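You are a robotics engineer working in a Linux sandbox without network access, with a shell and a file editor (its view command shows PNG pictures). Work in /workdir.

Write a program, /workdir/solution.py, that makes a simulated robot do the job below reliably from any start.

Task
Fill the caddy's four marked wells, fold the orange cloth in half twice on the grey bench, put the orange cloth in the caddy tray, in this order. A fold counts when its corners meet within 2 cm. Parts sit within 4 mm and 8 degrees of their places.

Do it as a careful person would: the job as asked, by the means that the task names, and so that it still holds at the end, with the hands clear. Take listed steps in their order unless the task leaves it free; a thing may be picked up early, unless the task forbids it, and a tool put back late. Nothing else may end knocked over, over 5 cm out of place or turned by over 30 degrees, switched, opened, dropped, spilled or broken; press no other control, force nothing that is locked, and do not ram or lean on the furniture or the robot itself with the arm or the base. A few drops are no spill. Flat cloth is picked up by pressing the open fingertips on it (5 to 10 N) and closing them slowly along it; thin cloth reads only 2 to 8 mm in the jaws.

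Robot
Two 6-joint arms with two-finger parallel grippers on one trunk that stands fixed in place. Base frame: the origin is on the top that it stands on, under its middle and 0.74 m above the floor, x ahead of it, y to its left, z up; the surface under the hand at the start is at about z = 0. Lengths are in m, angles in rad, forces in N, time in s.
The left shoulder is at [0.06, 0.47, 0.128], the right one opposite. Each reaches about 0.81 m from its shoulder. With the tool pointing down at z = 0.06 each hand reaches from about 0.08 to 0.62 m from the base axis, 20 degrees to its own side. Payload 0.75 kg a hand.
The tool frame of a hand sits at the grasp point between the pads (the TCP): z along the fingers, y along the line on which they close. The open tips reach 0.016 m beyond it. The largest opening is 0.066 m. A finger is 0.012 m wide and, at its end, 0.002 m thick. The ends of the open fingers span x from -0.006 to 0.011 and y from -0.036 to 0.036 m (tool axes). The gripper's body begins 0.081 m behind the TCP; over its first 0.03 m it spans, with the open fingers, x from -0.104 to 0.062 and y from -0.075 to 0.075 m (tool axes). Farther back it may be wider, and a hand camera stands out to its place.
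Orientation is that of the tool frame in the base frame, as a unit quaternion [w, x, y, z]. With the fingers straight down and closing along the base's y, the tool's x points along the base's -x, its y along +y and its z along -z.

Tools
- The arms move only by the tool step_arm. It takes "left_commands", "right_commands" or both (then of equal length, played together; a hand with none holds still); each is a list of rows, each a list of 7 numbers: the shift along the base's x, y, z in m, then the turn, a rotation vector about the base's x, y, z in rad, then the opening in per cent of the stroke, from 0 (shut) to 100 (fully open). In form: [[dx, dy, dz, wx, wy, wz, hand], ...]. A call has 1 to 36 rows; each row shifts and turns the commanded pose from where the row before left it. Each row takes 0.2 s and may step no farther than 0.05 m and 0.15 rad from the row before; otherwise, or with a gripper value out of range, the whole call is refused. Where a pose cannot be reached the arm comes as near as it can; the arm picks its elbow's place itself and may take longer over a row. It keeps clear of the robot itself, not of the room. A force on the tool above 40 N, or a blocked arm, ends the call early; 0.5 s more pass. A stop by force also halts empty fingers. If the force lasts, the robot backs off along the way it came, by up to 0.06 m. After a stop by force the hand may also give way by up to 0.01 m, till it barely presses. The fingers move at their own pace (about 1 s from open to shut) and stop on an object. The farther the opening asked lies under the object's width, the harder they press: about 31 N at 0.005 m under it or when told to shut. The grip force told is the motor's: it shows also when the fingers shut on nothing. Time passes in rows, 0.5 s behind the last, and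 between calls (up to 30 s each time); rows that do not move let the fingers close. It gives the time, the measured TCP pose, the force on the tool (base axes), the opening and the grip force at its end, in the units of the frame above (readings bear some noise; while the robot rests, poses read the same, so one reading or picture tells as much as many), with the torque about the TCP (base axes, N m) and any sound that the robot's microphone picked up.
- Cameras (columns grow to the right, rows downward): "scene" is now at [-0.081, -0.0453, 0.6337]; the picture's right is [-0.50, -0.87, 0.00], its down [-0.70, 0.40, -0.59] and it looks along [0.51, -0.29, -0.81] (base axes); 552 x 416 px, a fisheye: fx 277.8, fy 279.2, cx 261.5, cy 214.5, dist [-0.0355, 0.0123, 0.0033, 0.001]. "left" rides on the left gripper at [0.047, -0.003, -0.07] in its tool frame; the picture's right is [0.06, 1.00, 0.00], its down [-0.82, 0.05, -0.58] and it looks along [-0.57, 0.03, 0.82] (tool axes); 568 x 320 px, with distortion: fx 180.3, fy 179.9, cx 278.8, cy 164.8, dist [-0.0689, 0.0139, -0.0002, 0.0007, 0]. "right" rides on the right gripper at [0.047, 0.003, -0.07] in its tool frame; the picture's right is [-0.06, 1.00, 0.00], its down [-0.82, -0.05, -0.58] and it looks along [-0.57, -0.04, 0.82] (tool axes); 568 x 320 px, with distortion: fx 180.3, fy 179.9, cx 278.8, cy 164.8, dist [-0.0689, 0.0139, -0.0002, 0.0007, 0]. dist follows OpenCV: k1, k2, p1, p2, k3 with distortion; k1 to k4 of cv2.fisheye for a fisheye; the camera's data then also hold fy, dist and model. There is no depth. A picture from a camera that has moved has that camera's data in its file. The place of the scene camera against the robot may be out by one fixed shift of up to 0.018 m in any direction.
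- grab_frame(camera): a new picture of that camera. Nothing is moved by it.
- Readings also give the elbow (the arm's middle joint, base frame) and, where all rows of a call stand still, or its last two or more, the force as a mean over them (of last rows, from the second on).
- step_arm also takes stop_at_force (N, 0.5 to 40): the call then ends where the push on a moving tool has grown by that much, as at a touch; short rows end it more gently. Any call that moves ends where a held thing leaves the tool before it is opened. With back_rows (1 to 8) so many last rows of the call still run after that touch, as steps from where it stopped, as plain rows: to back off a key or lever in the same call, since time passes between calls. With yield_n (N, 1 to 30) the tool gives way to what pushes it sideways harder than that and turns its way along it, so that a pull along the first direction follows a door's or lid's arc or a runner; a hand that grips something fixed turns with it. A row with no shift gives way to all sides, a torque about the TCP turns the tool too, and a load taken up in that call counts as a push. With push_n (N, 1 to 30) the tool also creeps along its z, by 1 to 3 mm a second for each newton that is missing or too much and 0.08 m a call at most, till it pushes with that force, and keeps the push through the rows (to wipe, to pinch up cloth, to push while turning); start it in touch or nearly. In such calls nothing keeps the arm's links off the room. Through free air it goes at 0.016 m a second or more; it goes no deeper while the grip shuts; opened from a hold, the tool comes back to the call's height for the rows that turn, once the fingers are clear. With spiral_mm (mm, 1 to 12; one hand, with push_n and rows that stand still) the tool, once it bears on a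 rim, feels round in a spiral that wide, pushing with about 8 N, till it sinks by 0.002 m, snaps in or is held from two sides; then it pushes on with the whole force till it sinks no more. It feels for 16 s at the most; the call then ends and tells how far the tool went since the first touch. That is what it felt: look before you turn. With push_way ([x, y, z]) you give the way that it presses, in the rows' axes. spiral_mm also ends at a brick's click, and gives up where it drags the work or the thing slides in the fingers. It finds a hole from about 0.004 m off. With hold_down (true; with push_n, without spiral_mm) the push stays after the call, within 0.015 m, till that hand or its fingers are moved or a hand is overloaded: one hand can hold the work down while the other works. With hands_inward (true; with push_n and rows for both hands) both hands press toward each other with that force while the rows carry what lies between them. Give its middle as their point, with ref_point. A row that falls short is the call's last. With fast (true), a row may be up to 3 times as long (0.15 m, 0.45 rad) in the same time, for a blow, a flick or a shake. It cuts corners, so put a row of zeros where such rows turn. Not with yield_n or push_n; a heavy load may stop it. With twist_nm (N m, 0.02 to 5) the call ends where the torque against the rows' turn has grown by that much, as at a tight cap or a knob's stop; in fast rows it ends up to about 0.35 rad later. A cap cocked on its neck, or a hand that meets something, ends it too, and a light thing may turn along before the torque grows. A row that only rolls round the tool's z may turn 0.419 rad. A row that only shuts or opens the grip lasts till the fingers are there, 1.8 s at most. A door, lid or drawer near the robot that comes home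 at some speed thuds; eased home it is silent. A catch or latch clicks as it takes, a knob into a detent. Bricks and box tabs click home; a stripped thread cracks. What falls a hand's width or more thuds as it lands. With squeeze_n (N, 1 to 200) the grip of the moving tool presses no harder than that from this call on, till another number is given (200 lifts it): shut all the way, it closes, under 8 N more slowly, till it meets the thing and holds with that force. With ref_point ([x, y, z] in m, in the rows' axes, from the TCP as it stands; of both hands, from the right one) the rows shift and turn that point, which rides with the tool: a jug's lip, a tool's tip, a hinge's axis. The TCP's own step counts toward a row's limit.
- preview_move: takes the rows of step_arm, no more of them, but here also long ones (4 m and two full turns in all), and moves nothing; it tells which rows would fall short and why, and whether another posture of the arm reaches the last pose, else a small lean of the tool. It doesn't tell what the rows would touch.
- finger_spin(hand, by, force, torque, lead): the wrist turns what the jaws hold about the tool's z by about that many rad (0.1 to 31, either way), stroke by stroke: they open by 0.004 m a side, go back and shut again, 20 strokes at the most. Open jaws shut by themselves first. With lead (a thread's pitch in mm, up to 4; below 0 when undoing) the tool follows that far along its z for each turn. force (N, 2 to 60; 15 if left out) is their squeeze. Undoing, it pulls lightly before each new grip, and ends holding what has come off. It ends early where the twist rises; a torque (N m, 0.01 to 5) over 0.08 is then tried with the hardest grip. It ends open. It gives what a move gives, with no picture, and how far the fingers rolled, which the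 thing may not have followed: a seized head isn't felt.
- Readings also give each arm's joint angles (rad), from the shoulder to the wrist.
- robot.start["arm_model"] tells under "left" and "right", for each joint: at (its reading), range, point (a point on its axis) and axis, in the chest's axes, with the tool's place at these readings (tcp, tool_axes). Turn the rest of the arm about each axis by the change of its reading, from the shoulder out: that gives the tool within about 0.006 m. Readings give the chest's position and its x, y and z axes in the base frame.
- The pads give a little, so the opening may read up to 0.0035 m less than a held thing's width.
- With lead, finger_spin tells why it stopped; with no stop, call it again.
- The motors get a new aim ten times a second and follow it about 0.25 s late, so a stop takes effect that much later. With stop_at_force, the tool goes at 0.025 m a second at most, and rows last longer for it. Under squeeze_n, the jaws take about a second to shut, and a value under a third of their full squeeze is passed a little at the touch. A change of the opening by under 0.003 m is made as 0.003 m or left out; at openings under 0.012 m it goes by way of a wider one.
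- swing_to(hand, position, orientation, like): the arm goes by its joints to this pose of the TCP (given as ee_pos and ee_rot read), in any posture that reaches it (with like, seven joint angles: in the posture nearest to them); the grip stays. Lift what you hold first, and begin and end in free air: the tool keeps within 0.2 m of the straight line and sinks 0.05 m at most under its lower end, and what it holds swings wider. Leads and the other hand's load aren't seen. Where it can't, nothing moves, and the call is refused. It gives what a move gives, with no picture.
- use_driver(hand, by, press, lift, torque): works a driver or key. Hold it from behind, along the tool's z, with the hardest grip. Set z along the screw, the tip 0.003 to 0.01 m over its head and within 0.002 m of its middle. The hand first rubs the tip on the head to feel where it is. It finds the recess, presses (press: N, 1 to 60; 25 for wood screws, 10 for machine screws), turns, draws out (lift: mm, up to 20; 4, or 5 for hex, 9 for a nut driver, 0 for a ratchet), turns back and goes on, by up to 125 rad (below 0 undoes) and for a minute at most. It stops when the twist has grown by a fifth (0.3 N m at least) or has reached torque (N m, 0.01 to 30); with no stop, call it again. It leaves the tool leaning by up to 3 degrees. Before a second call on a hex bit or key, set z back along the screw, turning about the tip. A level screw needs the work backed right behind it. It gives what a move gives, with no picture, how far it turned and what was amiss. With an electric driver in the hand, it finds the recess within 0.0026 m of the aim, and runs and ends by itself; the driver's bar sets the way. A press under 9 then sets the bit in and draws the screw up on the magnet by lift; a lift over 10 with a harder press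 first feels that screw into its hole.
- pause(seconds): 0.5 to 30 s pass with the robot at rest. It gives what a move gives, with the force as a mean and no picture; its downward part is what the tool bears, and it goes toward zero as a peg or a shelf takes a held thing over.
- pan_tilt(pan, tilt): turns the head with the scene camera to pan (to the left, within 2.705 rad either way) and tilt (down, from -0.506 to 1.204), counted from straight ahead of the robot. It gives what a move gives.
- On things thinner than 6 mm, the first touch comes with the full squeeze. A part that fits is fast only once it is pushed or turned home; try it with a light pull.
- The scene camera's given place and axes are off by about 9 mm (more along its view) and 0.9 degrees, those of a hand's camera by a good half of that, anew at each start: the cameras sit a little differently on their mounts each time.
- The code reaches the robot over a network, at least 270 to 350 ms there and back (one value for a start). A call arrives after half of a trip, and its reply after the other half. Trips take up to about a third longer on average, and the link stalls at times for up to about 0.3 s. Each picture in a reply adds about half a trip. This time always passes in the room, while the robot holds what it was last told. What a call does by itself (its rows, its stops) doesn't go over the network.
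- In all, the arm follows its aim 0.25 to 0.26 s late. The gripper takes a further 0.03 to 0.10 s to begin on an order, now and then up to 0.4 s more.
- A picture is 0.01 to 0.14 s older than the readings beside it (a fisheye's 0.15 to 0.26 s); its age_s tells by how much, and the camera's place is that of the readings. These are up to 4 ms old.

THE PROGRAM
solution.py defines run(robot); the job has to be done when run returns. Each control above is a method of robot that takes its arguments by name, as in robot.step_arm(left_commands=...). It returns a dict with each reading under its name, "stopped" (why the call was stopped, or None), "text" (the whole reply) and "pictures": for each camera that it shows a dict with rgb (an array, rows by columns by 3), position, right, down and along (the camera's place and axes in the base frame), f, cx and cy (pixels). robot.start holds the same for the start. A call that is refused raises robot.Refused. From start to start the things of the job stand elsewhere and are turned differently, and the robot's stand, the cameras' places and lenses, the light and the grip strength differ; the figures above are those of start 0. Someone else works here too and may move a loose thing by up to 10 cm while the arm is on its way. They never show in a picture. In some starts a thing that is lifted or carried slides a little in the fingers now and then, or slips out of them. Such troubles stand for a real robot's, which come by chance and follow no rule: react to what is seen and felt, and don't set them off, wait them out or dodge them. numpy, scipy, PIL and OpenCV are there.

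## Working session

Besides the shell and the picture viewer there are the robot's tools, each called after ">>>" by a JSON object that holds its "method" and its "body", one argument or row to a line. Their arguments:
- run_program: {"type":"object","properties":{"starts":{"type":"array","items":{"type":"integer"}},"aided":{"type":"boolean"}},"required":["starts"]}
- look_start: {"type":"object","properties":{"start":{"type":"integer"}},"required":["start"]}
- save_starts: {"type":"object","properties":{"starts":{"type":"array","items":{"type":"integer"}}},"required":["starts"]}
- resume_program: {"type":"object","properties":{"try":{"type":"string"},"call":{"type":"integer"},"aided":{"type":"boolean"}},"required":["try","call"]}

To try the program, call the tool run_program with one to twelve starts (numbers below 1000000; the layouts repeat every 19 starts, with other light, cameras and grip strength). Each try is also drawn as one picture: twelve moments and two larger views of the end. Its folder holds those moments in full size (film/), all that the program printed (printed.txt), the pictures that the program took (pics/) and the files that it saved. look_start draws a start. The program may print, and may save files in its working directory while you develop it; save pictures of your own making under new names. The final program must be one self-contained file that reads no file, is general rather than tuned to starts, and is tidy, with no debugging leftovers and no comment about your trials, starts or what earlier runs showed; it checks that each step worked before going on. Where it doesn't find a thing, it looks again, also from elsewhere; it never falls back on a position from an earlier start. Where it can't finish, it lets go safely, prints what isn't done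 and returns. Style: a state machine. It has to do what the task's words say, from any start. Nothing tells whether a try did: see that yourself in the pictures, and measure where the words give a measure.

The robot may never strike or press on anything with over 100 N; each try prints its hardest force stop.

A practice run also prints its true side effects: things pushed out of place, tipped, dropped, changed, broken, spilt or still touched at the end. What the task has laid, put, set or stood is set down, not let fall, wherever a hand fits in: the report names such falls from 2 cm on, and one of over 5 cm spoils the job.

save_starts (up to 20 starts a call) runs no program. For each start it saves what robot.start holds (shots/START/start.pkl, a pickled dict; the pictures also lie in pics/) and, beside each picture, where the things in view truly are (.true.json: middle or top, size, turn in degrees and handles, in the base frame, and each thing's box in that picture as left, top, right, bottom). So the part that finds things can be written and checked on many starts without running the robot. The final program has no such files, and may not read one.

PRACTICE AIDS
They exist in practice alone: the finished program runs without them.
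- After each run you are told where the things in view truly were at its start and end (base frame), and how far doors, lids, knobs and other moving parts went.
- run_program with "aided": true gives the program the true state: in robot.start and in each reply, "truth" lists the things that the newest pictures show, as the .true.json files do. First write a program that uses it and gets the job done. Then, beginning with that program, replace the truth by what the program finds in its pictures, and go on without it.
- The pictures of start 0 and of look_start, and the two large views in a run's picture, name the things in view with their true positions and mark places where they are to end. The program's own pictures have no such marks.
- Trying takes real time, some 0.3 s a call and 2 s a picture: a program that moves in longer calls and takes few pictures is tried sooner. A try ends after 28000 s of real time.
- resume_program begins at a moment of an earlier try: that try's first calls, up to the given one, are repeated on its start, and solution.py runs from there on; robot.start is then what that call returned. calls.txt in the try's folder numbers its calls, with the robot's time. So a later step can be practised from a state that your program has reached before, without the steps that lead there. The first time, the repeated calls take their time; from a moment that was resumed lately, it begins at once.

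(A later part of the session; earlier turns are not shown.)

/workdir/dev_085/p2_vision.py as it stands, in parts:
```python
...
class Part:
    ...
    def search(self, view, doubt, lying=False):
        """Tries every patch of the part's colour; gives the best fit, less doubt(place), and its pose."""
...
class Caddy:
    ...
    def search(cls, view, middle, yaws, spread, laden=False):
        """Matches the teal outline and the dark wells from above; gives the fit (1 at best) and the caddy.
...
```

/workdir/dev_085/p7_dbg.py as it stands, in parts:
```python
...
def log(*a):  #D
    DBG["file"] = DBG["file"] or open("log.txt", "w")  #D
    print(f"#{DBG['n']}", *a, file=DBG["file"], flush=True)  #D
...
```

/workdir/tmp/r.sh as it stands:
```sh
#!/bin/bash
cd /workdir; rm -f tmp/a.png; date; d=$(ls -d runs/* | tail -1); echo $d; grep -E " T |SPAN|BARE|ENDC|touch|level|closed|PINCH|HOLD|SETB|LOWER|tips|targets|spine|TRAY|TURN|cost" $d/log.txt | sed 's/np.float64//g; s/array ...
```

View /workdir/tmp/a.png

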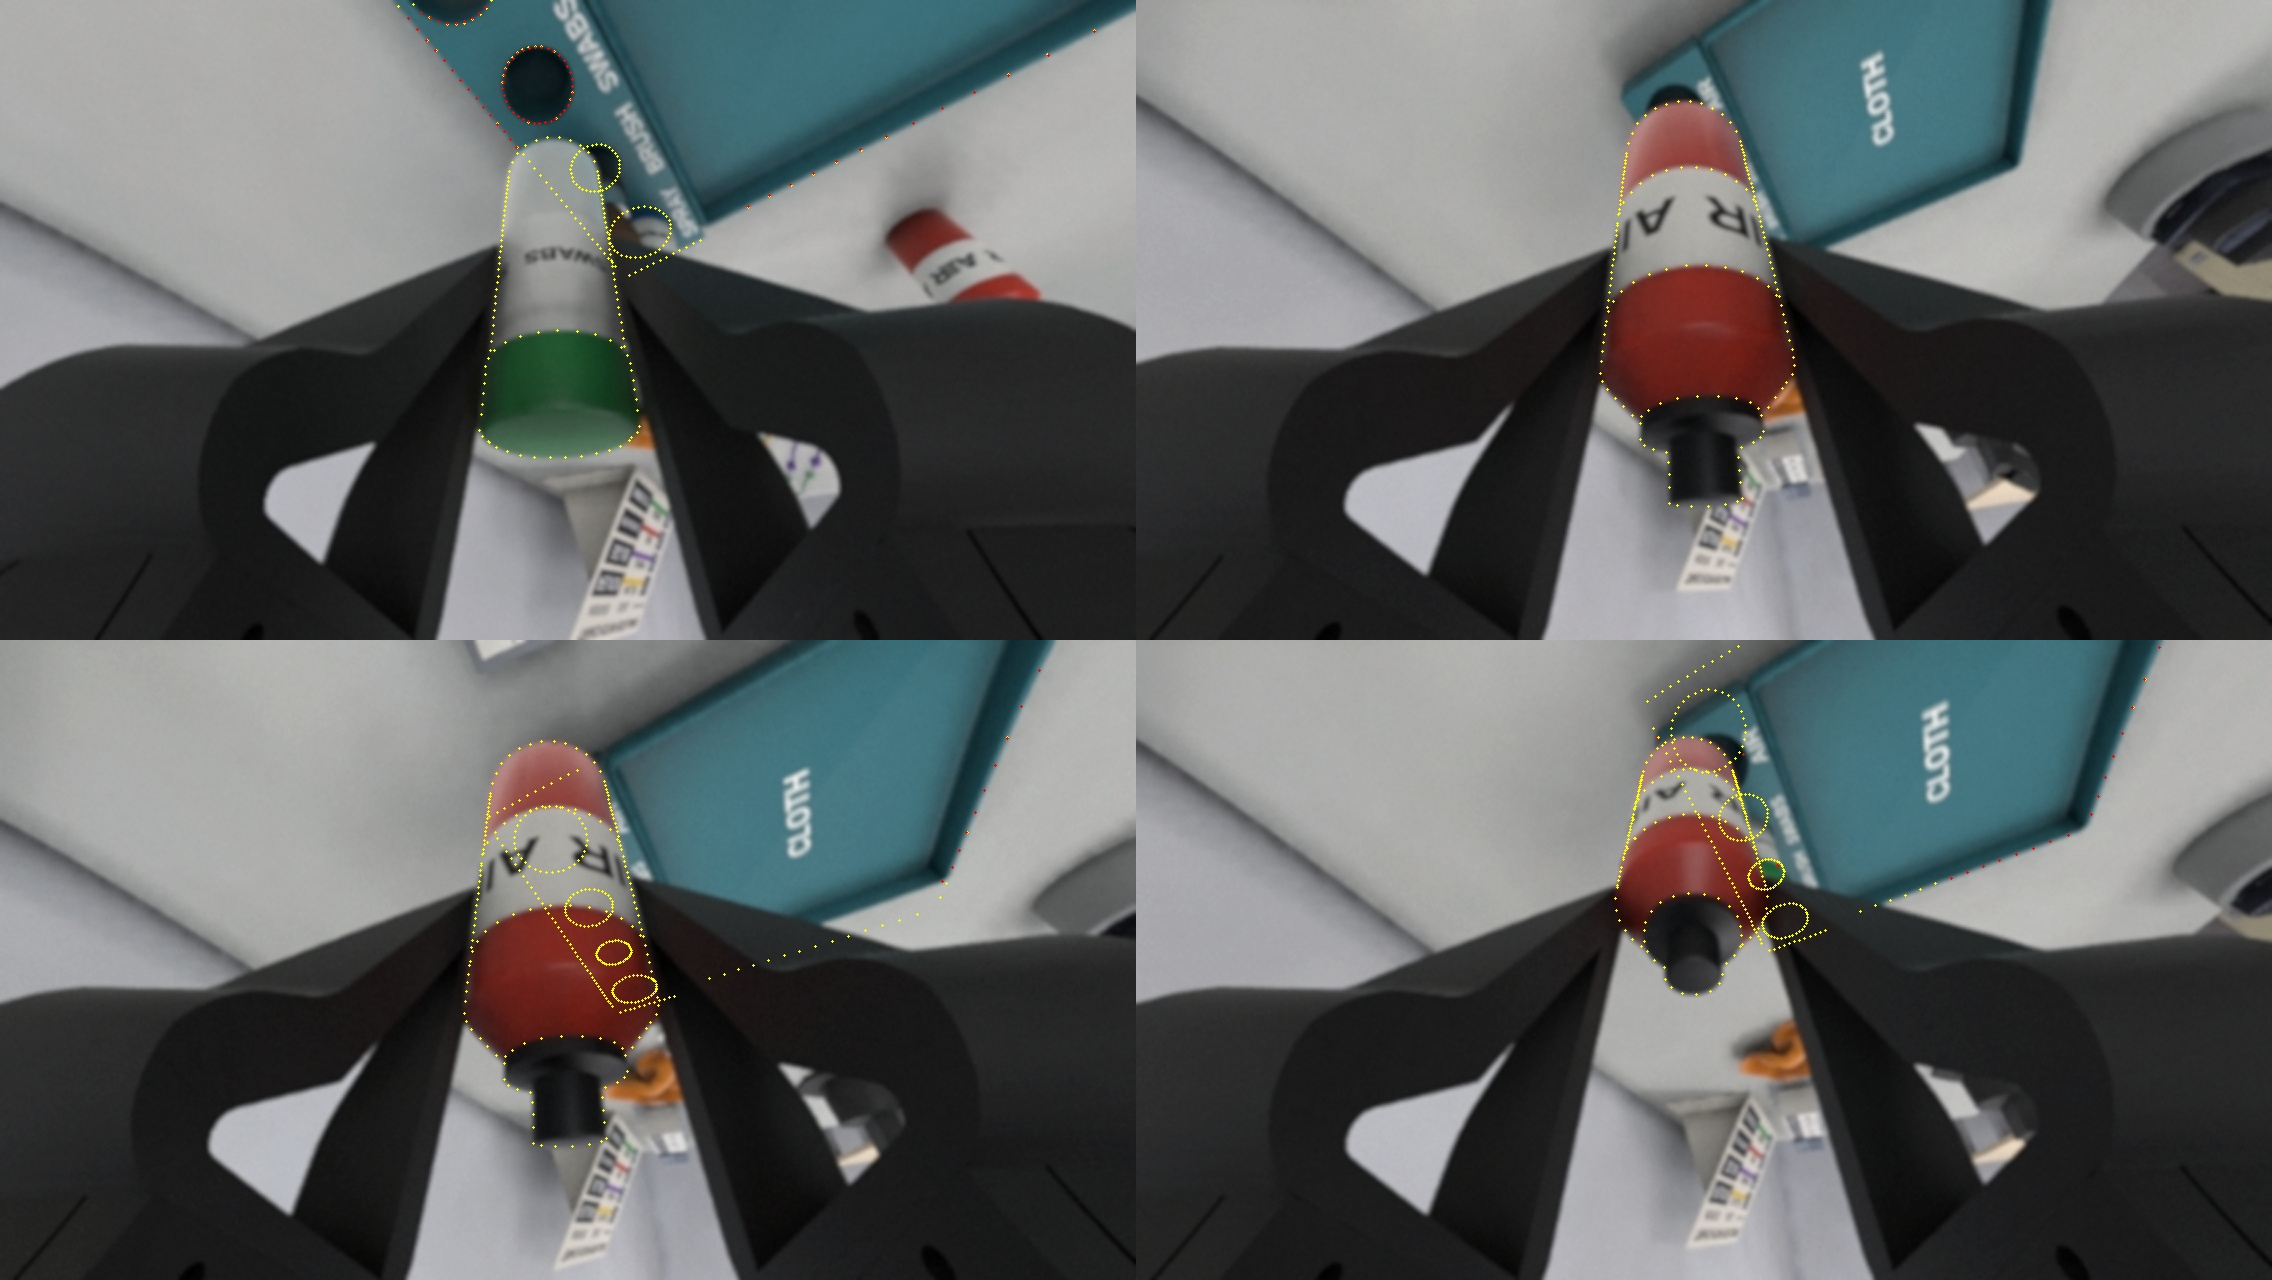

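```bash
cd /workdir; grep -E "STATE lift_cloth|PAIR|corner (left|right)|level |touch |closed|PINCH|HOLD|STOP|SETBACK|T peeled|AREA" runs/085_start73/log.txt | sed -E 's/np.float64//g' | cut -c1-175
```

```text
#137 AREA 0.33 0 [(3, 196), (4, 193), (4, 196), (30, 193)] []
#141 corner left 0.49 0.52 [0.4178 0.0843 0.    ] off [-31. -17.   0.] vis -3.0 used -2.9 true (2, array([-59,  42,  12]))
#151 AREA 0.34 0 [(23, 199), (2, 224), (27, 199), (9, 224)] []
#155 corner left 0.91 0.92 [0.3347 0.1426 0.    ] off [-11. -11.   0.] vis -1.9 used -2.2 true (3, array([5, 6, 1]))
#165 AREA 0.85 0 [(14, 296), (29, 284), (0, 296), (3, 284)] [(2.2, 49), (7.6, -62)]
#169 corner left 0.96 0.98 [0.4281 0.3123 0.    ] off [-11. -14.   0.] vis -2.5 used -2.4 true (0, array([2, 5, 1]))
#179 AREA 0.62 0 [(36, 251), (18, 283), (16, 251), (2, 283)] [(4.8, 136)]
#179 PAIR -1.3 244 138 [((0.6), -132, 9), ((0.2), 48, 17)]
#179 == STATE lift_cloth 338.8 air duster
#184 corner left 0.85 0.89 [0.3062 0.233  0.    ] off [ 3. -6.  0.] vis 1.7 used 1.7 true (3, array([2, 7, 2]))
#185 corner right 0.05 0.05 [0.1415 0.056  0.    ] off [ 0. -0.  0.] vis 0.6 used 0.0 true (0, array([-9,  3,  1]))
#195 level left [(4.8), (5.2)] 2.9 miss -0.005 y_z 0.034
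#195 level right [(-0.9), (-0.4)] -2.2 miss -0.008 y_z 0.011
#195 touch left [-0.8  1.1 -2.3]
#195 touch right [-3.   2.1  4.8]
#197 closed left [-1.4 28.7 -1.8] 0.0038
#197 closed right [ -3.4 -17.2   5.7] 0.0
#198 T peeled 0.5 0.047 [144  49   1] [279  24   3] [336   2   7] [339 201  38] meet [61]
#198 PINCH 183 {'left': (0.02292246675083521), 'right': (0.02827687048928147)} [(0.89), 0.05]
#198 HOLD left 0.0026 5.2 (3, array([13, 22,  8]))
#198 HOLD right 0.0 18.2 (0, array([-58,   6, -11]))
#201 SETBACK the cloth is not in the fingers
#205 AREA 0.64 0 [(37, 248), (21, 288), (16, 248), (1, 288)] [(1.8, 136)]
#205 PAIR 1.8 270 136 [((0.7), -134, 9), ((0.1), 46, 0)]
#205 == STATE lift_cloth 380.3 air duster
#210 corner left 0.42 0.44 [0.3047 0.2211 0.    ] off [-2. -6.  0.] vis 2.6 used 2.3 true (3, array([ 1, 11, 11]))
#211 corner right 0.84 0.84 [0.1279 0.0421 0.    ] off [8. 9. 0.] vis 4.2 used 4.1 true (0, array([7, 5, 1]))
#221 level left [(4.6), (5.6)] 2.9 miss -0.015 y_z 0.034
#221 level right [(-0.8), (4.0)] -1.3 miss -0.081 y_z 0.008
#221 touch left [ 3.1  1.4 -2.8]
#221 touch right [ 0.  10.4  2. ]
#223 closed left [-2.8 31.1 -0.7] 0.0029
#223 closed right [ -3.2 -10.5   1.5] 0.0
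#224 STOP stopped in row 3 (right hand): the held thing left the tool; the commanded pose is now the measured one
#224 SETBACK stopped in row 3 (right hand): the held thing left the tool; the commanded pose is now the measured one
#230 AREA 0.65 0 [(36, 243), (18, 296), (20, 243), (1, 296)] [(4.0, 131)]
#241 AREA 0.86 0 [(11, 289), (14, 293), (11, 289), (1, 293)] [(3.8, 162), (6.0, -93)]
#241 PAIR -1.4 242 164 [((0.4), -106, 9), ((0.1), 74, 17)]
#241 == STATE lift_cloth 446.6 air duster
#246 corner left 0.05 0.05 [0.3875 0.2211 0.    ] off [-1.  1.  0.] vis 0.7 used 1.4 true (3, array([ 1, 26, 10]))
#247 corner right 0.89 0.91 [ 0.3193 -0.0022  0.    ] off [-1. 10.  0.] vis 4.4 used 4.4 true (0, array([3, 4, 2]))
#254 level left [(4.7), (5.4)] 2.9 miss -0.012 y_z 0.027
#254 level right [(4.5), (7.5)] 4.1 miss -0.050 y_z 0.026
#254 touch left [-1.2 -0.4 -2.2]
#254 touch right [-5.9 -2.3 -1.1]
#256 closed left [-4.6 26.8 -1.2] 0.0026
#256 closed right [ -5.9 -21.8  -1. ] 0.0014
#257 STOP stopped in row 3 (right hand): the held thing left the tool; the commanded pose is now the measured one
#257 SETBACK stopped in row 3 (right hand): the held thing left the tool; the commanded pose is now the measured one
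#263 AREA 0.83 0 [(9, 277), (15, 295), (12, 277), (0, 295)] [(4.6, 164)]
#267 corner left 0.95 0.94 [0.3237 0.0006 0.    ] off [-3.  7.  0.] vis -2.2 used -2.2 true (0, array([4, 6, 3]))
#276 AREA 0.87 0 [(10, 279), (11, 300), (12, 279), (1, 300)] [(3.5, 141)]
#276 PAIR 3.5 272 141 [((0.7), -129, 9), ((0.1), 51, 9)]
#276 == STATE lift_cloth 506.4 air duster
#281 corner left 0.58 0.63 [0.2943 0.2538 0.    ] off [ -5. -16.   0.] vis 2.8 used 2.6 true (3, array([ 3, 11, 10]))
#282 corner right 0.87 0.91 [0.1356 0.0573 0.    ] off [ 8. -2.  0.] vis 4.7 used 4.6 true (0, array([6, 7, 3]))
#288 level left [(4.2), (5.8)] 2.9 miss -0.026 y_z 0.025
#288 level right [(-1.3), (4.1)] -1.2 miss -0.089 y_z 0.002
#288 touch left [ 0.2 -0.5 -2.5]
#288 touch right [0.5 0.3 1.6]
#290 closed left [-0.2 27.4 -1.3] 0.0061
#290 closed right [  0.4 -17.9   2. ] 0.0023
#291 T peeled 0.64 0.046 [188  35  24] [380 -11   8] [420  47  14] [318 238  46] meet []
#291 PINCH 201 {'left': (0.021682611605079515), 'right': (0.021853208588327167)} [(0.63), (0.91)]
#291 HOLD left 0.0023 22.5 (3, array([ 3, 35, 16]))
#291 HOLD right 0.0017 4.2 (0, array([-7, -5, 12]))
#293 STOP stopped in row 3 (right hand): the held thing left the tool; the commanded pose is now the measured one
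#293 SETBACK stopped in row 3 (right hand): the held thing left the tool; the commanded pose is now the measured one
#310 AREA 0.59 0 [(2, 359), (11, 181), (25, 359), (23, 181)] [(8.3, -111)]
#314 corner left 0.94 0.94 [0.4844 0.2975 0.    ] off [-11.  -8.   0.] vis -1.8 used -1.9 true (2, array([2, 4, 1]))
#324 AREA 0.61 0 [(3, 358), (13, 200), (31, 358), (32, 200)] [(6.4, 0), (8.1, -155)]
#328 corner left 0.62 0.54 [0.4225 0.308  0.    ] off [-11.  -8.   0.] vis -3.1 used -2.6 true (3, array([ 2,  3, 12]))
#338 AREA 0.6 0 [(2, 360), (7, 192), (35, 360), (31, 192)] [(5.9, 66)]
#338 PAIR -1.0 146 154 [((1.0), -116, 34), ((1.8), 79, 34)]
#338 == STATE lift_cloth 626.0 air duster
#343 corner left 0.95 0.96 [0.2306 0.2142 0.    ] off [22.  4.  0.] vis 3.1 used 2.7 true (0, array([-3,  6,  1]))
#344 corner right 0.05 0.05 [0.1449 0.0794 0.    ] off [-0.  1.  0.] vis 0.4 used 4.8 true (3, array([-11,   3,   4]))
#351 level left [(7.5), (7.8)] 5.3 miss -0.006 y_z 0.054
#351 level right [(2.6), (5.5)] 2.1 miss -0.048 y_z 0.038
#351 touch left [-0.2  0.1 -2.8]
#351 touch right [-1.2 -0.3  1.9]
#353 closed left [-2.1 26.9 -0.8] 0.0046
#353 closed right [-1.4 -0.   3.8] 0.0
#354 T peeled 0.48 0.035 [261 201  21] [476 116   1] [376 191   1] [164  92   1] meet []
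#354 PINCH 112 {'left': (0.023540492006874667), 'right': (0.02594567929506324)} [(0.96), 0.05]
#354 HOLD left 0.0026 2.3 (0, array([-1, 30, -7]))
#354 HOLD right 0.0 18.2 (3, array([-44,   4,  -7]))
#357 SETBACK the cloth is not in the fingers
#361 AREA 0.58 0 [(16, 336), (1, 204), (10, 336), (19, 204)] [(4.2, 67), (6.2, -90)]
#365 corner left 0.85 0.91 [0.3732 0.1852 0.    ] off [1. 4. 0.] vis -2.2 used -2.2 true (2, array([3, 6, 1]))
#375 AREA 0.6 0 [(24, 333), (2, 211), (8, 333), (14, 211)] [(4.4, 29), (7.6, 28)]
#379 corner left 0.64 0.69 [0.3659 0.1805 0.    ] off [-5.  2.  0.] vis -2.7 used -2.5 true (3, array([4, 5, 6]))
#389 AREA 0.6 0 [(17, 343), (1, 206), (11, 343), (19, 206)] [(4.1, 56), (8.9, -100)]
#389 PAIR -1.1 152 143 [((1.2), -127, 34), ((1.8), 67, 34)]
#389 == STATE lift_cloth 716.3 air duster
#394 corner left 0.31 0.28 [0.2595 0.1916 0.    ] off [  7. -13.   0.] vis 2.9 used 3.3 true (0, array([-1, 13,  2]))
#395 corner right 0.05 0.05 [0.1597 0.0802 0.    ] off [-0. -3.  0.] vis 0.3 used 4.8 true (3, array([-21,   5,   4]))
#402 level left [(7.4), (8.2)] 5.2 miss -0.014 y_z 0.057
#402 level right [(0.3), (5.1)] 0.4 miss -0.081 y_z 0.016
#402 touch left [-1.4 -0.7 -2. ]
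#402 touch right [1.5 0.8 2.2]
#404 closed left [-3.6 26.9  0.5] 0.0023
#404 closed right [4.5 7.8 3. ] 0.0
#405 T peeled 0.47 0.037 [280 175  25] [483  71   1] [399 153   1] [180  92   1] meet []
#405 PINCH 107 {'left': (0.025415823707671845), 'right': (0.020661886726057233)} [(0.28), 0.05]
#405 HOLD left 0.0023 23.0 (0, array([ 0, 34, -2]))
#405 HOLD right 0.0 15.7 (3, array([-45,  14,  -9]))
#408 SETBACK the cloth is not in the fingers
#412 AREA 0.58 0 [(14, 330), (2, 200), (8, 330), (15, 200)] [(3.9, 60), (6.5, -99)]
#416 corner left 0.79 0.83 [0.3954 0.1483 0.    ] off [-0.  8.  0.] vis -2.1 used -2.2 true (2, array([4, 5, 1]))
#426 AREA 0.6 0 [(14, 337), (2, 200), (8, 337), (16, 200)] [(3.9, 36)]
#430 corner left 0.6 0.67 [0.3531 0.1637 0.    ] off [-6.  0.  0.] vis -2.4 used -2.3 true (3, array([5, 5, 6]))
#440 AREA 0.6 0 [(17, 342), (1, 202), (7, 342), (19, 202)] [(3.0, 59)]
#452 AREA 0.63 0 [(15, 205), (16, 343), (3, 205), (5, 343)] [(3.0, 108), (7.7, -51)]
#456 corner left 0.8 0.74 [0.3316 0.1372 0.    ] off [6. 1. 0.] vis -2.2 used -2.2 true (0, array([2, 6, 2]))
#466 AREA 0.63 0 [(9, 211), (20, 332), (3, 211), (4, 332)] [(2.6, 118), (5.8, -40)]
#466 PAIR 2.6 286 118 [((1.1), -152, 9), ((0.3), 28, 9)]
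#466 == STATE lift_cloth 859.3 air duster
#471 corner left 0.92 0.92 [0.3756 0.2007 0.    ] off [ 3. -5.  0.] vis 2.1 used 2.1 true (1, array([1, 7, 1]))
#472 corner right 0.89 0.88 [0.1322 0.0761 0.    ] off [12.  4.  0.] vis 2.5 used 2.8 true (0, array([6, 5, 2]))
#481 level left [(4.3), (5.3)] 2.7 miss -0.016 y_z 0.032
#481 level right [(-2.3), (1.4)] -2.7 miss -0.061 y_z -0.006
#481 touch left [ 0.3  0.6 -2.2]
#481 touch right [-2.8  3.9  3.9]
#483 closed left [ 2.1 29.3 -1.6] 0.0023
#483 closed right [ -1.  -16.6   3.4] 0.002
#484 T peeled 0.48 0.042 [174  43  26] [396 167  28] [278 173   1] [189 -82   5] meet []
#484 PINCH 223 {'left': (0.019440691985440257), 'right': (0.023362564930495915)} [(0.92), (0.88)]
#484 HOLD left 0.0023 22.7 (1, array([19, 23, -3]))
#484 HOLD right 0.0017 4.6 (0, array([-9,  2, 14]))
#502 AREA 1.08 0 [(1, 291), (1, 301), (1, 291), (0, 301)] [(1.0, -179), (1.4, 92)]
#511 AREA 1.02 0 [(1, 284), (1, 301), (2, 284), (0, 301)] [(0.9, -176), (1.0, 91)]
```

```bash
cd /workdir/tmp; python g7.py 085 | cut -c1-230
```

```text
-- 57 sense 1 PINCH 206 [24, 17] ['0.94', '0.72'] yaw 2
  308 short  up-lo (133  -3 102) (123  -9  91) lo moved (  0   0   0) (  0   0   0) tip-lo (152 -30  97)(131  13  91)
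       AIM [296. 27. 0.] 180 
       LOWER 1 [] ['[0,-7,1]', '[6,10,11]']
       AIM [289. 29. 0.] -178 
  311 high   up-lo ( 53  -2  74) ( 58  -9  57) lo moved (  0   0   0) (  0   0   0) tip-lo ( 74 -26  73)( 65  14  61)
       AIM [289. 29. 0.] -178 
       LOWER 1 [] ['[-1,-5,1]', '[8,9,11]']
       AIM [288. 29. 0.] -178 
  314 high   up-lo ( 25  -3  39) ( 27  -9  24) lo moved ( -4   0   0) (  0  -1   0) tip-lo ( 47 -26  41)( 32  15  29)
       AIM [288. 29. 0.] -178 
       LOWER 1 [] ['[-2,-4,1]', '[11,5,11]']
       AIM [286. 30. 0.] -178 
  319 down   up-lo ( -2   1   4) (  2  -7  -1) lo moved ( -5  -1   0) (  0  -2  -1) tip-lo ( 17 -24  14)(  2  17   6)
  321 free   up-lo (  6  15   1) (-10   4  -8) lo moved (  1  25   0) ( -6  22   0) 
  326 opened up-lo (  6  16   2) (-10   5  -8) lo moved (  8  23   0) ( -6  22   0) 
  328 ironed up-lo (  6  15   2) (-10   4  -8) lo moved (  3  25   0) ( -6  23   0) 
  328 FOLD1  up-lo (  6  15   2) (-10   4  -8) lo moved (  3  25   0) ( -6  23   0) 
-- 59 sense 1 PINCH 217 [24, 24] ['0.85', '0.89'] yaw 4
  263 short  up-lo (138 -16 101) (120  -3  89) lo moved (  0   0   0) (  0   0   0) tip-lo (138 -38  94)(134  11  90)
       AIM [303. 91. 0.] 180 
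       LOWER 1 [] ['[-1,-6,5]', '[5,7,1]']
       AIM [302. 93. 0.] -180 
  266 high   up-lo ( 73 -11  69) ( 58   5  67) lo moved ( -1   1   0) (  0   0   0) tip-lo ( 76 -33  64)( 72  18  67)
       AIM [302. 93. 0.] -180 
       LOWER 1 [] ['[-1,-2,5]', '[3,5,1]']
       AIM [302. 93. 0.] -179 
  269 high   up-lo ( 40  -5  36) ( 25   6  33) lo moved ( -3   1   0) (  0   0   0) tip-lo ( 43 -31  32)( 38  21  35)
       AIM [302. 93. 0.] -179 
       LOWER 1 [] ['[-1,3,5]', '[0,4,1]']
       AIM [303. 91. 0.] -178 
  274 down   up-lo ( 18   1  11) (  3   8  10) lo moved ( -8   2   0) (  0   2   0) tip-lo ( 21 -32  10)( 17  20  16)
  276 free   up-lo ( -4  -2   4) (-19   8   5) lo moved (-10   3  -1) (  0   1   0) 
  281 opened up-lo ( -7  -1  -1) (-23   5   0) lo moved (-10   1  -1) (  3   1   0) 
  283 ironed up-lo ( -9  -2  -3) (-24   4   0) lo moved (-12   3   0) (  1  -1   0) 
  283 FOLD1  up-lo ( -9  -2  -3) (-24   4   0) lo moved (-12   3   0) (  1  -1   0) 
-- 61 sense 1 PINCH 219 [21, 25] ['0.92', '0.82'] yaw -6
  286 short  up-lo (143  58 106) (135  41  93) lo moved (  0   0   0) (  0   0   0) tip-lo (144  33  98)(132  59  86)
       AIM [299. 128. 0.] 180 
       LOWER 0 [] ['[13,-14,1]', '[3,8,9]']
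       AIM [286. 100. 0.] -176 
  289 high   up-lo ( 56  30  75) ( 83  24  74) lo moved (  5  -1   0) (-12  -6  -1) tip-lo ( 59   3  68)( 81  38  61)
       AIM [286. 100. 0.] -176 
       LOWER 1 [] ['[17,0,1]', '[-2,7,8]']
       AIM [283. 90. 0.] -178 
  292 high   up-lo ( 26  22  44) ( 51  17  45) lo moved (  4  -8   0) (-24 -17  -1) tip-lo ( 28  -8  37)( 53  30  31)
       AIM [283. 90. 0.] -178 
       LOWER 1 [] ['[27,-1,1]', '[-3,7,8]']
       AIM [271. 83. 0.] -178 
  297 down   up-lo ( -7  21  23) ( 23  15  26) lo moved (  6 -14   0) (-37 -25  -2) tip-lo ( -9 -12  15)( 30  27  13)
  299 free   up-lo ( 28  21  19) ( 56  11  -1) lo moved (  3 -17   0) (-37 -25  -1) 
  304 opened up-lo ( 30  22  10) ( 66  15  -5) lo moved (  6 -17  -1) (-32 -25  -1) 
  306 ironed up-lo ( 33  22  13) ( 66  16   1) lo moved (  0 -16   0) (-36 -29  -6) 
  306 FOLD1  up-lo ( 33  22  13) ( 66  16   1) lo moved (  0 -16   0) (-36 -29  -6) 
-- 62 sense 1 PINCH 218 [21, 25] ['0.96', '0.79'] yaw 0
  305 short  up-lo (168  16 101) (139  19  91) lo moved (  0   0   0) (  0   0   0) tip-lo (157  -6  99)(136  36  87)
       AIM [298. 107. 0.] 180 
       LOWER 1 [] ['[-5,-5,1]', '[18,-2,9]']
       AIM [283. 96. 0.] 179 
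  308 high   up-lo ( 83  11  71) ( 64  10  78) lo moved (  2   0   0) ( -4   0  -6) tip-lo ( 80 -15  68)( 64  24  67)
       AIM [283. 96. 0.] 179 
       LOWER 1 [] ['[-3,-3,1]', '[4,3,3]']
       AIM [288. 92. 0.] -179 
  311 high   up-lo ( 46  10  39) ( 35   8  45) lo moved (  2   0   0) ( -4   0  -6) tip-lo ( 46 -17  37)( 37  21  33)
       AIM [288. 92. 0.] -179 
       LOWER 1 [] ['[-2,1,1]', '[-1,7,3]']
       AIM [289. 88. 0.] -177 
  315 down   up-lo ( 24   5  21) ( 25   5  24) lo moved (  1   3   0) (-23   3  -2) tip-lo ( 21 -25  16)( 35  15  12)
  317 free   up-lo ( 14   0  19) (  0   2  13) lo moved ( -4   3   0) (-24   2  -7) 
  322 opened up-lo ( -7  -1   8) ( -2   0  12) lo moved (  2   4   0) (-19   2  -8) 
  324 ironed up-lo ( -4  -1  14) ( -4   1  11) lo moved ( -4   5   0) (-25  -1  -8) 
  324 FOLD1  up-lo ( -4  -1  14) ( -4   1  11) lo moved ( -4   5   0) (-25  -1  -8) 
-- 64 sense 1 PINCH 213 [26, 23] ['0.68', '0.8'] yaw 9
  294 short  up-lo (126 -48 114) (135 -37  96) lo moved (  0   0   0) (  0   0   0) tip-lo (125 -65  95)(139 -22 100)
       AIM [303. 139. 0.] 180 
       LOWER 1 [] ['[0,5,1]', '[0,5,7]']
       AIM [304. 157. 0.] 178 
  297 high   up-lo ( 76 -29  85) ( 71 -14  49) lo moved ( -8   2   0) (  5   0   0) tip-lo ( 77 -47  67)( 75   1  50)
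       AIM [304. 157. 0.] 178 
       LOWER 1 [] ['[-1,2,1]', '[1,0,7]']
       AIM [302. 162. 0.] -180 
  300 high   up-lo ( 44 -20  52) ( 32  -3  20) lo moved (-18   8   0) ( 10   2   0) tip-lo ( 47 -41  36)( 36  13  21)
       AIM [302. 162. 0.] -180 
       LOWER 1 [] ['[0,5,1]', '[-2,-2,7]']
       AIM [300. 165. 0.] -176 
  304 down   up-lo ( 29 -10  31) ( 17  -3   6) lo moved (-36  11   0) ( 12   6   0) tip-lo ( 33 -34  17)( 19  14   9)
  306 free   up-lo ( 23  -1   8) ( 10   1   2) lo moved (-36  11   0) ( 11   3   0) 
  312 opened up-lo ( 20 -15  19) (  2   8   1) lo moved (-32  17   0) ( 14   8  -1) 
  314 ironed up-lo ( 16  -6   8) (  3   7   1) lo moved (-40  19   0) ( 12   9   0) 
  314 FOLD1  up-lo ( 16  -6   8) (  3   7   1) lo moved (-40  19   0) ( 12   9   0) 
-- 66 sense 1 PINCH 206 [22, 23] ['0.92', '0.4'] yaw 1
  283 short  up-lo (157 -15 102) (152 -19 106) lo moved (  0   0   0) (  0   0   0) tip-lo (153 -36 100)(163  21  93)
       AIM [296. 130. 0.] 180 
       LOWER 1 [] ['[-2,-9,1]', '[2,-3,4]']
       AIM [275. 139. 0.] 176 
  286 high   up-lo ( 77  -9  71) ( 57  -9  82) lo moved (  0   0   0) (  0   0   0) tip-lo ( 74 -28  68)( 75  26  67)
       AIM [275. 139. 0.] 176 
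       LOWER 1 [] ['[-2,-6,1]', '[2,-7,4]']
       AIM [275. 140. 0.] 176 
  289 high   up-lo ( 43  -5  43) ( 17  -9  47) lo moved (  0   0   0) (  0   1   1) tip-lo ( 41 -25  39)( 35  28  37)
       AIM [275. 140. 0.] 176 
       LOWER 1 [] ['[-2,-2,1]', '[1,-8,5]']
       AIM [275. 139. 0.] 176 
  294 down   up-lo ( 13  -1  17) ( -3 -10  15) lo moved (  0   0   0) ( -2   0  -3) tip-lo ( 13 -25  14)( 14  30  13)
  296 free   up-lo ( -2 -20  16) ( -1 -11  14) lo moved (-15 -29   0) (  2 -32  -3) 
  301 opened up-lo ( -2 -20  16) ( -2 -12   0) lo moved (-15 -29   0) (  7 -31  -3) 
  303 ironed up-lo ( -2 -20  16) ( -3 -12   0) lo moved (-15 -29   0) (  5 -32  -3) 
  303 FOLD1  up-lo ( -2 -20  16) ( -3 -12   0) lo moved (-15 -29   0) (  5 -32  -3) 
-- 68 sense 1 PINCH 222 [24, 26] ['0.82', '0.84'] yaw 0
  358 short  up-lo (150 -13  99) (148   7  88) lo moved (  0   0   0) (  0   0   0) tip-lo (150 -32  98)(149  17  90)
       AIM [303. 126. 0.] 180 
       LOWER 1 [] ['[4,3,1]', '[6,7,1]']
       AIM [286. 130. 0.] 180 
  361 high   up-lo ( 72 -15  70) ( 68  12  70) lo moved (  0   0   0) (  0   0   0) tip-lo ( 72 -32  68)( 72  20  68)
       AIM [286. 130. 0.] 180 
       LOWER 1 [] ['[1,-1,1]', '[-1,10,1]']
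       AIM [291. 130. 0.] -180 
  364 high   up-lo ( 40 -16  39) ( 36  15  37) lo moved (  0   1   0) (  0   0   0) tip-lo ( 41 -31  36)( 42  22  35)
       AIM [291. 130. 0.] -180 
       LOWER 1 [] ['[1,-3,1]', '[-4,10,1]']
       AIM [293. 132. 0.] -179 
  368 down   up-lo ( 15 -17  17) ( 12  16  18) lo moved ( -1   1   0) ( -2   0   0) tip-lo ( 18 -29  16)( 24  22  18)
  370 free   up-lo ( -5 -16   3) ( -2   8   3) lo moved ( -2   1   0) ( -2   0   0) 
  375 opened up-lo ( -8 -11   0) ( -4   5   4) lo moved (  1   1   0) (  4  -1   0) 
  377 ironed up-lo ( -9 -11   0) ( -2   4   4) lo moved ( -3  -1   0) ( -4  -6   0) 
  377 FOLD1  up-lo ( -9 -11   0) ( -2   4   4) lo moved ( -3  -1   0) ( -4  -6   0) 
-- 71 sense 1 PINCH 215 [26, 27] ['0.84', '0.83'] yaw 4
  276 short  up-lo (162 -42 116) (171 -36  82) lo moved (  0   0   0) (  0   0   0) tip-lo (155 -65  93)(172 -17  90)
       AIM [303. 165. 0.] 180 
       LOWER 1 [] ['[3,2,5]', '[-11,-25,1]']
       AIM [278. 205. 0.] 180 
  279 high   up-lo ( 92  -2  89) ( 74  12  70) lo moved (-18   3   0) ( 10   0   0) tip-lo ( 89 -25  65)( 81  30  71)
       AIM [278. 205. 0.] 180 
       LOWER 1 [] ['[0,1,5]', '[7,-5,1]']
       AIM [267. 197. 0.] -179 
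  282 high   up-lo ( 41  -4  56) ( 32  11  50) lo moved (-19   3   0) ( 10   0   0) tip-lo ( 42 -26  32)( 38  26  44)
       AIM [267. 197. 0.] -179 
       LOWER 1 [] ['[-1,-2,5]', '[0,4,1]']
       AIM [270. 194. 0.] -177 
  287 down   up-lo ( 10 -11  33) (  8  13  23) lo moved (-25   5   0) (  8   1   0) tip-lo ( 23 -30  10)( 19  24  16)
  289 free   up-lo (  3  -9   3) (  4  10   7) lo moved (-25   6   0) (  7   0   0) 
  294 opened up-lo (  2  -9   3) (  2   9   7) lo moved (-20   6   0) ( 11   3   0) 
  296 ironed up-lo (  3  -9   3) (  2   9   6) lo moved (-25   5   0) ( 10   2   0) 
  296 FOLD1  up-lo (  3  -9   3) (  2   9   6) lo moved (-25   5   0) ( 10   2   0) 
-- 72 sense 1 PINCH 211 [25, 24] ['0.64', '0.44'] yaw -2
  242 short  up-lo (119   9 112) (136  14 101) lo moved (  0   0   0) (  0   0   0) tip-lo (122  -6  87)(136  36  93)
       AIM [302. 46. 0.] 180 
       LOWER 1 [] ['[11,-22,10]', '[-2,-4,1]']
       AIM [305. 49. 0.] 179 
  245 high   up-lo ( 58   7  84) ( 73  11  76) lo moved (  0   0   0) (  0   0   0) tip-lo ( 65  -9  60)( 75  32  68)
       AIM [305. 49. 0.] 179 
       LOWER 1 [] ['[11,-18,10]', '[1,-3,1]']
       AIM [304. 47. 0.] 179 
  248 high   up-lo ( 19   7  50) ( 35   9  43) lo moved (  0   0   0) (  0   0   0) tip-lo ( 30 -11  28)( 39  31  36)
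       AIM [304. 47. 0.] 179 
       LOWER 1 [] ['[10,-13,10]', '[1,-2,1]']
       AIM [304. 44. 0.] 179 
  253 down   up-lo (-13   6  22) ( 10   7  19) lo moved (  0   1  -2) ( -3  -1   0) tip-lo (  4 -18   7)( 16  30  16)
  255 free   up-lo (-18 -10   7) ( -1   6   4) lo moved ( -9  13   0) ( -6   0   0) 
  260 opened up-lo (-21 -11   6) ( -5  14   0) lo moved ( -5  13  -1) ( -2   2   0) 
  262 ironed up-lo (-23  -7  -2) ( -4  16   2) lo moved (-11  15  -3) ( -5   2   0) 
  262 FOLD1  up-lo (-23  -7  -2) ( -4  16   2) lo moved (-11  15  -3) ( -5   2   0) 
```

```bash
cd /workdir; grep -c UNDONE runs/0[78]*_start*/log.txt | grep -v ":0" | tr '\n' ' '; echo; cat > tmp/g30.py <<'E'
import re,glob,sys,numpy as np
rows=[]
for pre in sys.argv[1:]:
  for f in sorted(glob.glob(f'/workdir/runs/{pre}_start*/log.txt')):
    L=open(f).read().split('\n')
    for i,l in enumerate(L):
        m=re.search(r'AREA ([\d.]+) ([12]) \[(.*?)\] \[',l)
        if not m: continue
        prev=[x for x in L[max(0,i-12):i] if 'T FOLD' in x]
        if not prev: continue
        t=L[i+1]; c=np.array([[float(v) for v in g.split()] for g in re.findall(r'\[\s*(-?\d+\s+-?\d+\s+-?\d+)\]',t)[:4]])
        if len(c)<4: continue
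        d=np.linalg.norm(c[:,None]-c[None],axis=2)
        n=int(m[2])
        e=min(max(d[0,1],d[2,3]),max(d[0,3],d[1,2])) if n==1 else d.max()
        s=re.findall(r'\((\d+), (\d+)\)',m[3])
        rows.append((n,round(e),f.split('/')[3],m[1],sorted({int(b) for a,b in s}),[int(a) for a,b in s]))
for r in sorted(rows): print(*r)
E
python tmp/g30.py 082 083 084 085; grep -h "^#[0-9]* level" runs/08[2-5]_start*/log.txt | sed -E 's/.*\] (-?[0-9.]+) miss.*/\1/' | sort -n | awk '{a[NR]=$1} END{print NR, a[1], a[int(NR/2)], a[int(NR*.9)], a[int(NR*.97)]; for(i=NR-14;i<=NR;i++) printf "%s ", a[i]}'
```

```text
runs/081_start15/log.txt:2 runs/083_start18/log.txt:3 
1 8 084_start51 0.53 [147, 297] [0, 0, 1, 0]
1 9 084_start55 0.47 [138, 271] [0, 0, 0, 0]
1 11 085_start71 0.5 [147, 278] [0, 0, 0, 0]
1 12 082_start13 0.49 [138, 280] [0, 0, 0, 0]
1 12 082_start3 0.52 [145, 286] [0, 0, 0, 0]
1 12 082_start7 0.51 [143, 281] [0, 0, 0, 0]
1 12 083_start6 0.49 [141, 283] [0, 0, 0, 0]
1 13 082_start16 0.53 [149, 287] [0, 0, 0, 0]
1 13 083_start12 0.56 [152, 297] [0, 0, 0, 0]
1 14 085_start68 0.54 [151, 289] [0, 0, 0, 0]
1 15 083_start5 0.5 [143, 285] [0, 1, 0, 1]
1 15 085_start62 0.51 [142, 284] [0, 0, 0, 0]
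1 16 082_start17 0.51 [146, 281] [0, 1, 0, 0]
1 16 083_start1 0.54 [148, 296] [0, 0, 0, 0]
1 16 085_start57 0.52 [140, 305] [1, 0, 1, 0]
1 18 083_start0 0.5 [143, 284] [0, 0, 0, 0]
1 18 083_start15 0.56 [154, 288] [0, 0, 1, 0]
1 18 083_start8 0.51 [142, 287] [0, 0, 0, 0]
1 19 082_start1 0.54 [147, 297] [0, 0, 1, 0]
1 19 083_start4 0.52 [148, 289] [0, 0, 0, 1]
1 19 085_start64 0.47 [139, 276] [1, 0, 0, 0]
1 21 084_start41 0.52 [144, 287] [0, 0, 0, 0]
1 22 082_start14 0.54 [148, 288] [0, 0, 0, 0]
1 22 082_start6 0.5 [147, 280] [0, 0, 0, 1]
1 23 082_start10 0.51 [144, 286] [1, 1, 0, 0]
1 23 083_start2 0.57 [156, 304] [1, 1, 1, 0]
1 23 084_start49 0.54 [148, 290] [0, 1, 0, 0]
1 24 084_start47 0.5 [143, 284] [0, 0, 1, 1]
1 24 084_start56 0.54 [148, 291] [0, 0, 0, 0]
1 24 085_start59 0.51 [148, 285] [1, 0, 0, 0]
1 24 085_start72 0.51 [146, 283] [0, 0, 0, 1]
1 25 083_start18 0.5 [142, 288] [0, 1, 0, 1]
1 25 084_start40 0.51 [147, 283] [0, 0, 0, 0]
1 25 084_start52 0.55 [157, 282] [0, 0, 1, 0]
1 26 085_start66 0.49 [142, 288] [1, 0, 0, 0]
1 32 084_start50 0.53 [150, 293] [1, 0, 0, 1]
1 34 083_start11 0.54 [152, 297] [0, 0, 1, 1]
1 39 082_start4 0.49 [141, 291] [1, 1, 0, 1]
1 42 084_start45 0.55 [149, 298] [0, 0, 0, 0]
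1 46 082_start9 0.5 [140, 295] [0, 0, 0, 1]
1 54 083_start16 0.52 [160, 291] [2, 1, 3, 1]
1 57 082_start2 0.56 [149, 299] [0, 0, 0, 0]
1 62 084_start48 0.52 [144, 300] [1, 1, 0, 0]
1 62 084_start54 0.49 [149, 287] [2, 0, 0, 1]
1 68 085_start61 0.45 [126, 293] [0, 0, 0, 1]
2 13 085_start71 0.26 [144] [0, 0, 0, 0]
2 17 083_start1 0.28 [151, 153] [0, 0, 0, 0]
2 19 082_start13 0.25 [142, 144] [0, 0, 1, 0]
2 20 083_start6 0.26 [140, 148] [0, 0, 0, 0]
2 20 084_start51 0.28 [149, 150] [0, 0, 0, 1]
2 22 083_start0 0.26 [144, 147] [0, 0, 0, 0]
2 22 085_start57 0.27 [147, 155] [1, 0, 0, 0]
2 23 082_start1 0.28 [149, 150] [0, 0, 0, 0]
2 23 082_start14 0.27 [148, 152] [1, 0, 0, 0]
2 23 083_start4 0.27 [146, 152] [0, 0, 0, 1]
2 23 083_start8 0.27 [148, 154] [0, 0, 1, 1]
2 24 085_start62 0.25 [144] [0, 0, 0, 0]
2 25 082_start16 0.26 [148] [0, 1, 0, 0]
2 25 082_start17 0.27 [150, 155] [0, 3, 1, 0]
2 26 082_start7 0.27 [146, 151] [1, 0, 1, 0]
2 27 084_start55 0.24 [140, 143] [0, 1, 1, 0]
2 27 085_start68 0.27 [149, 155] [0, 1, 1, 0]
2 27 085_start72 0.27 [147, 155] [0, 1, 1, 1]
2 28 085_start66 0.25 [138, 146] [0, 0, 0, 1]
2 30 083_start15 0.28 [144, 159] [0, 0, 1, 2]
2 30 084_start52 0.27 [142, 155] [0, 0, 1, 0]
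2 31 084_start47 0.26 [145, 147] [0, 1, 1, 1]
2 35 083_start11 0.27 [146, 152] [1, 0, 1, 0]
2 38 082_start10 0.27 [148, 157] [0, 0, 2, 0]
2 38 085_start64 0.26 [144, 157] [0, 1, 2, 1]
2 39 083_start12 0.28 [149, 156] [0, 0, 0, 0]
2 39 083_start5 0.26 [142, 154] [0, 0, 1, 1]
2 39 084_start54 0.24 [143, 146] [0, 0, 1, 2]
2 39 084_start56 0.28 [150, 155] [0, 1, 0, 2]
2 40 082_start6 0.26 [144, 151] [0, 1, 1, 0]
2 40 083_start2 0.28 [152, 153] [0, 1, 0, 0]
2 40 084_start49 0.28 [146, 157] [1, 0, 1, 0]
2 41 084_start40 0.26 [146, 149] [0, 0, 0, 0]
2 42 082_start2 0.27 [142, 148] [0, 0, 0, 0]
2 48 083_start18 0.28 [147, 168] [1, 1, 3, 0]
2 55 082_start9 0.26 [146, 149] [0, 0, 2, 1]
2 57 084_start45 0.29 [151, 162] [0, 1, 1, 1]
2 64 084_start48 0.25 [137, 156] [1, 0, 0, 1]
2 70 082_start4 0.26 [138, 163] [2, 0, 2, 0]
2 85 085_start61 0.25 [155, 160] [1, 8, 1, 0]
2 94 082_start3 0.28 [146, 157] [0, 0, 0, 0]
2 117 084_start41 0.29 [150, 157] [0, 0, 1, 1]
2 129 083_start16 0.26 [146, 157] [1, 3, 0, 0]
2 131 085_start59 0.26 [140, 168] [0, 0, 3, 3]
428 -4.9 2.8 7.7 10.9
10.9 10.9 11.1 11.1 11.1 11.1 11.2 11.3 12.0 12.3 12.3 12.7 12.9 13.6 13.8 
```

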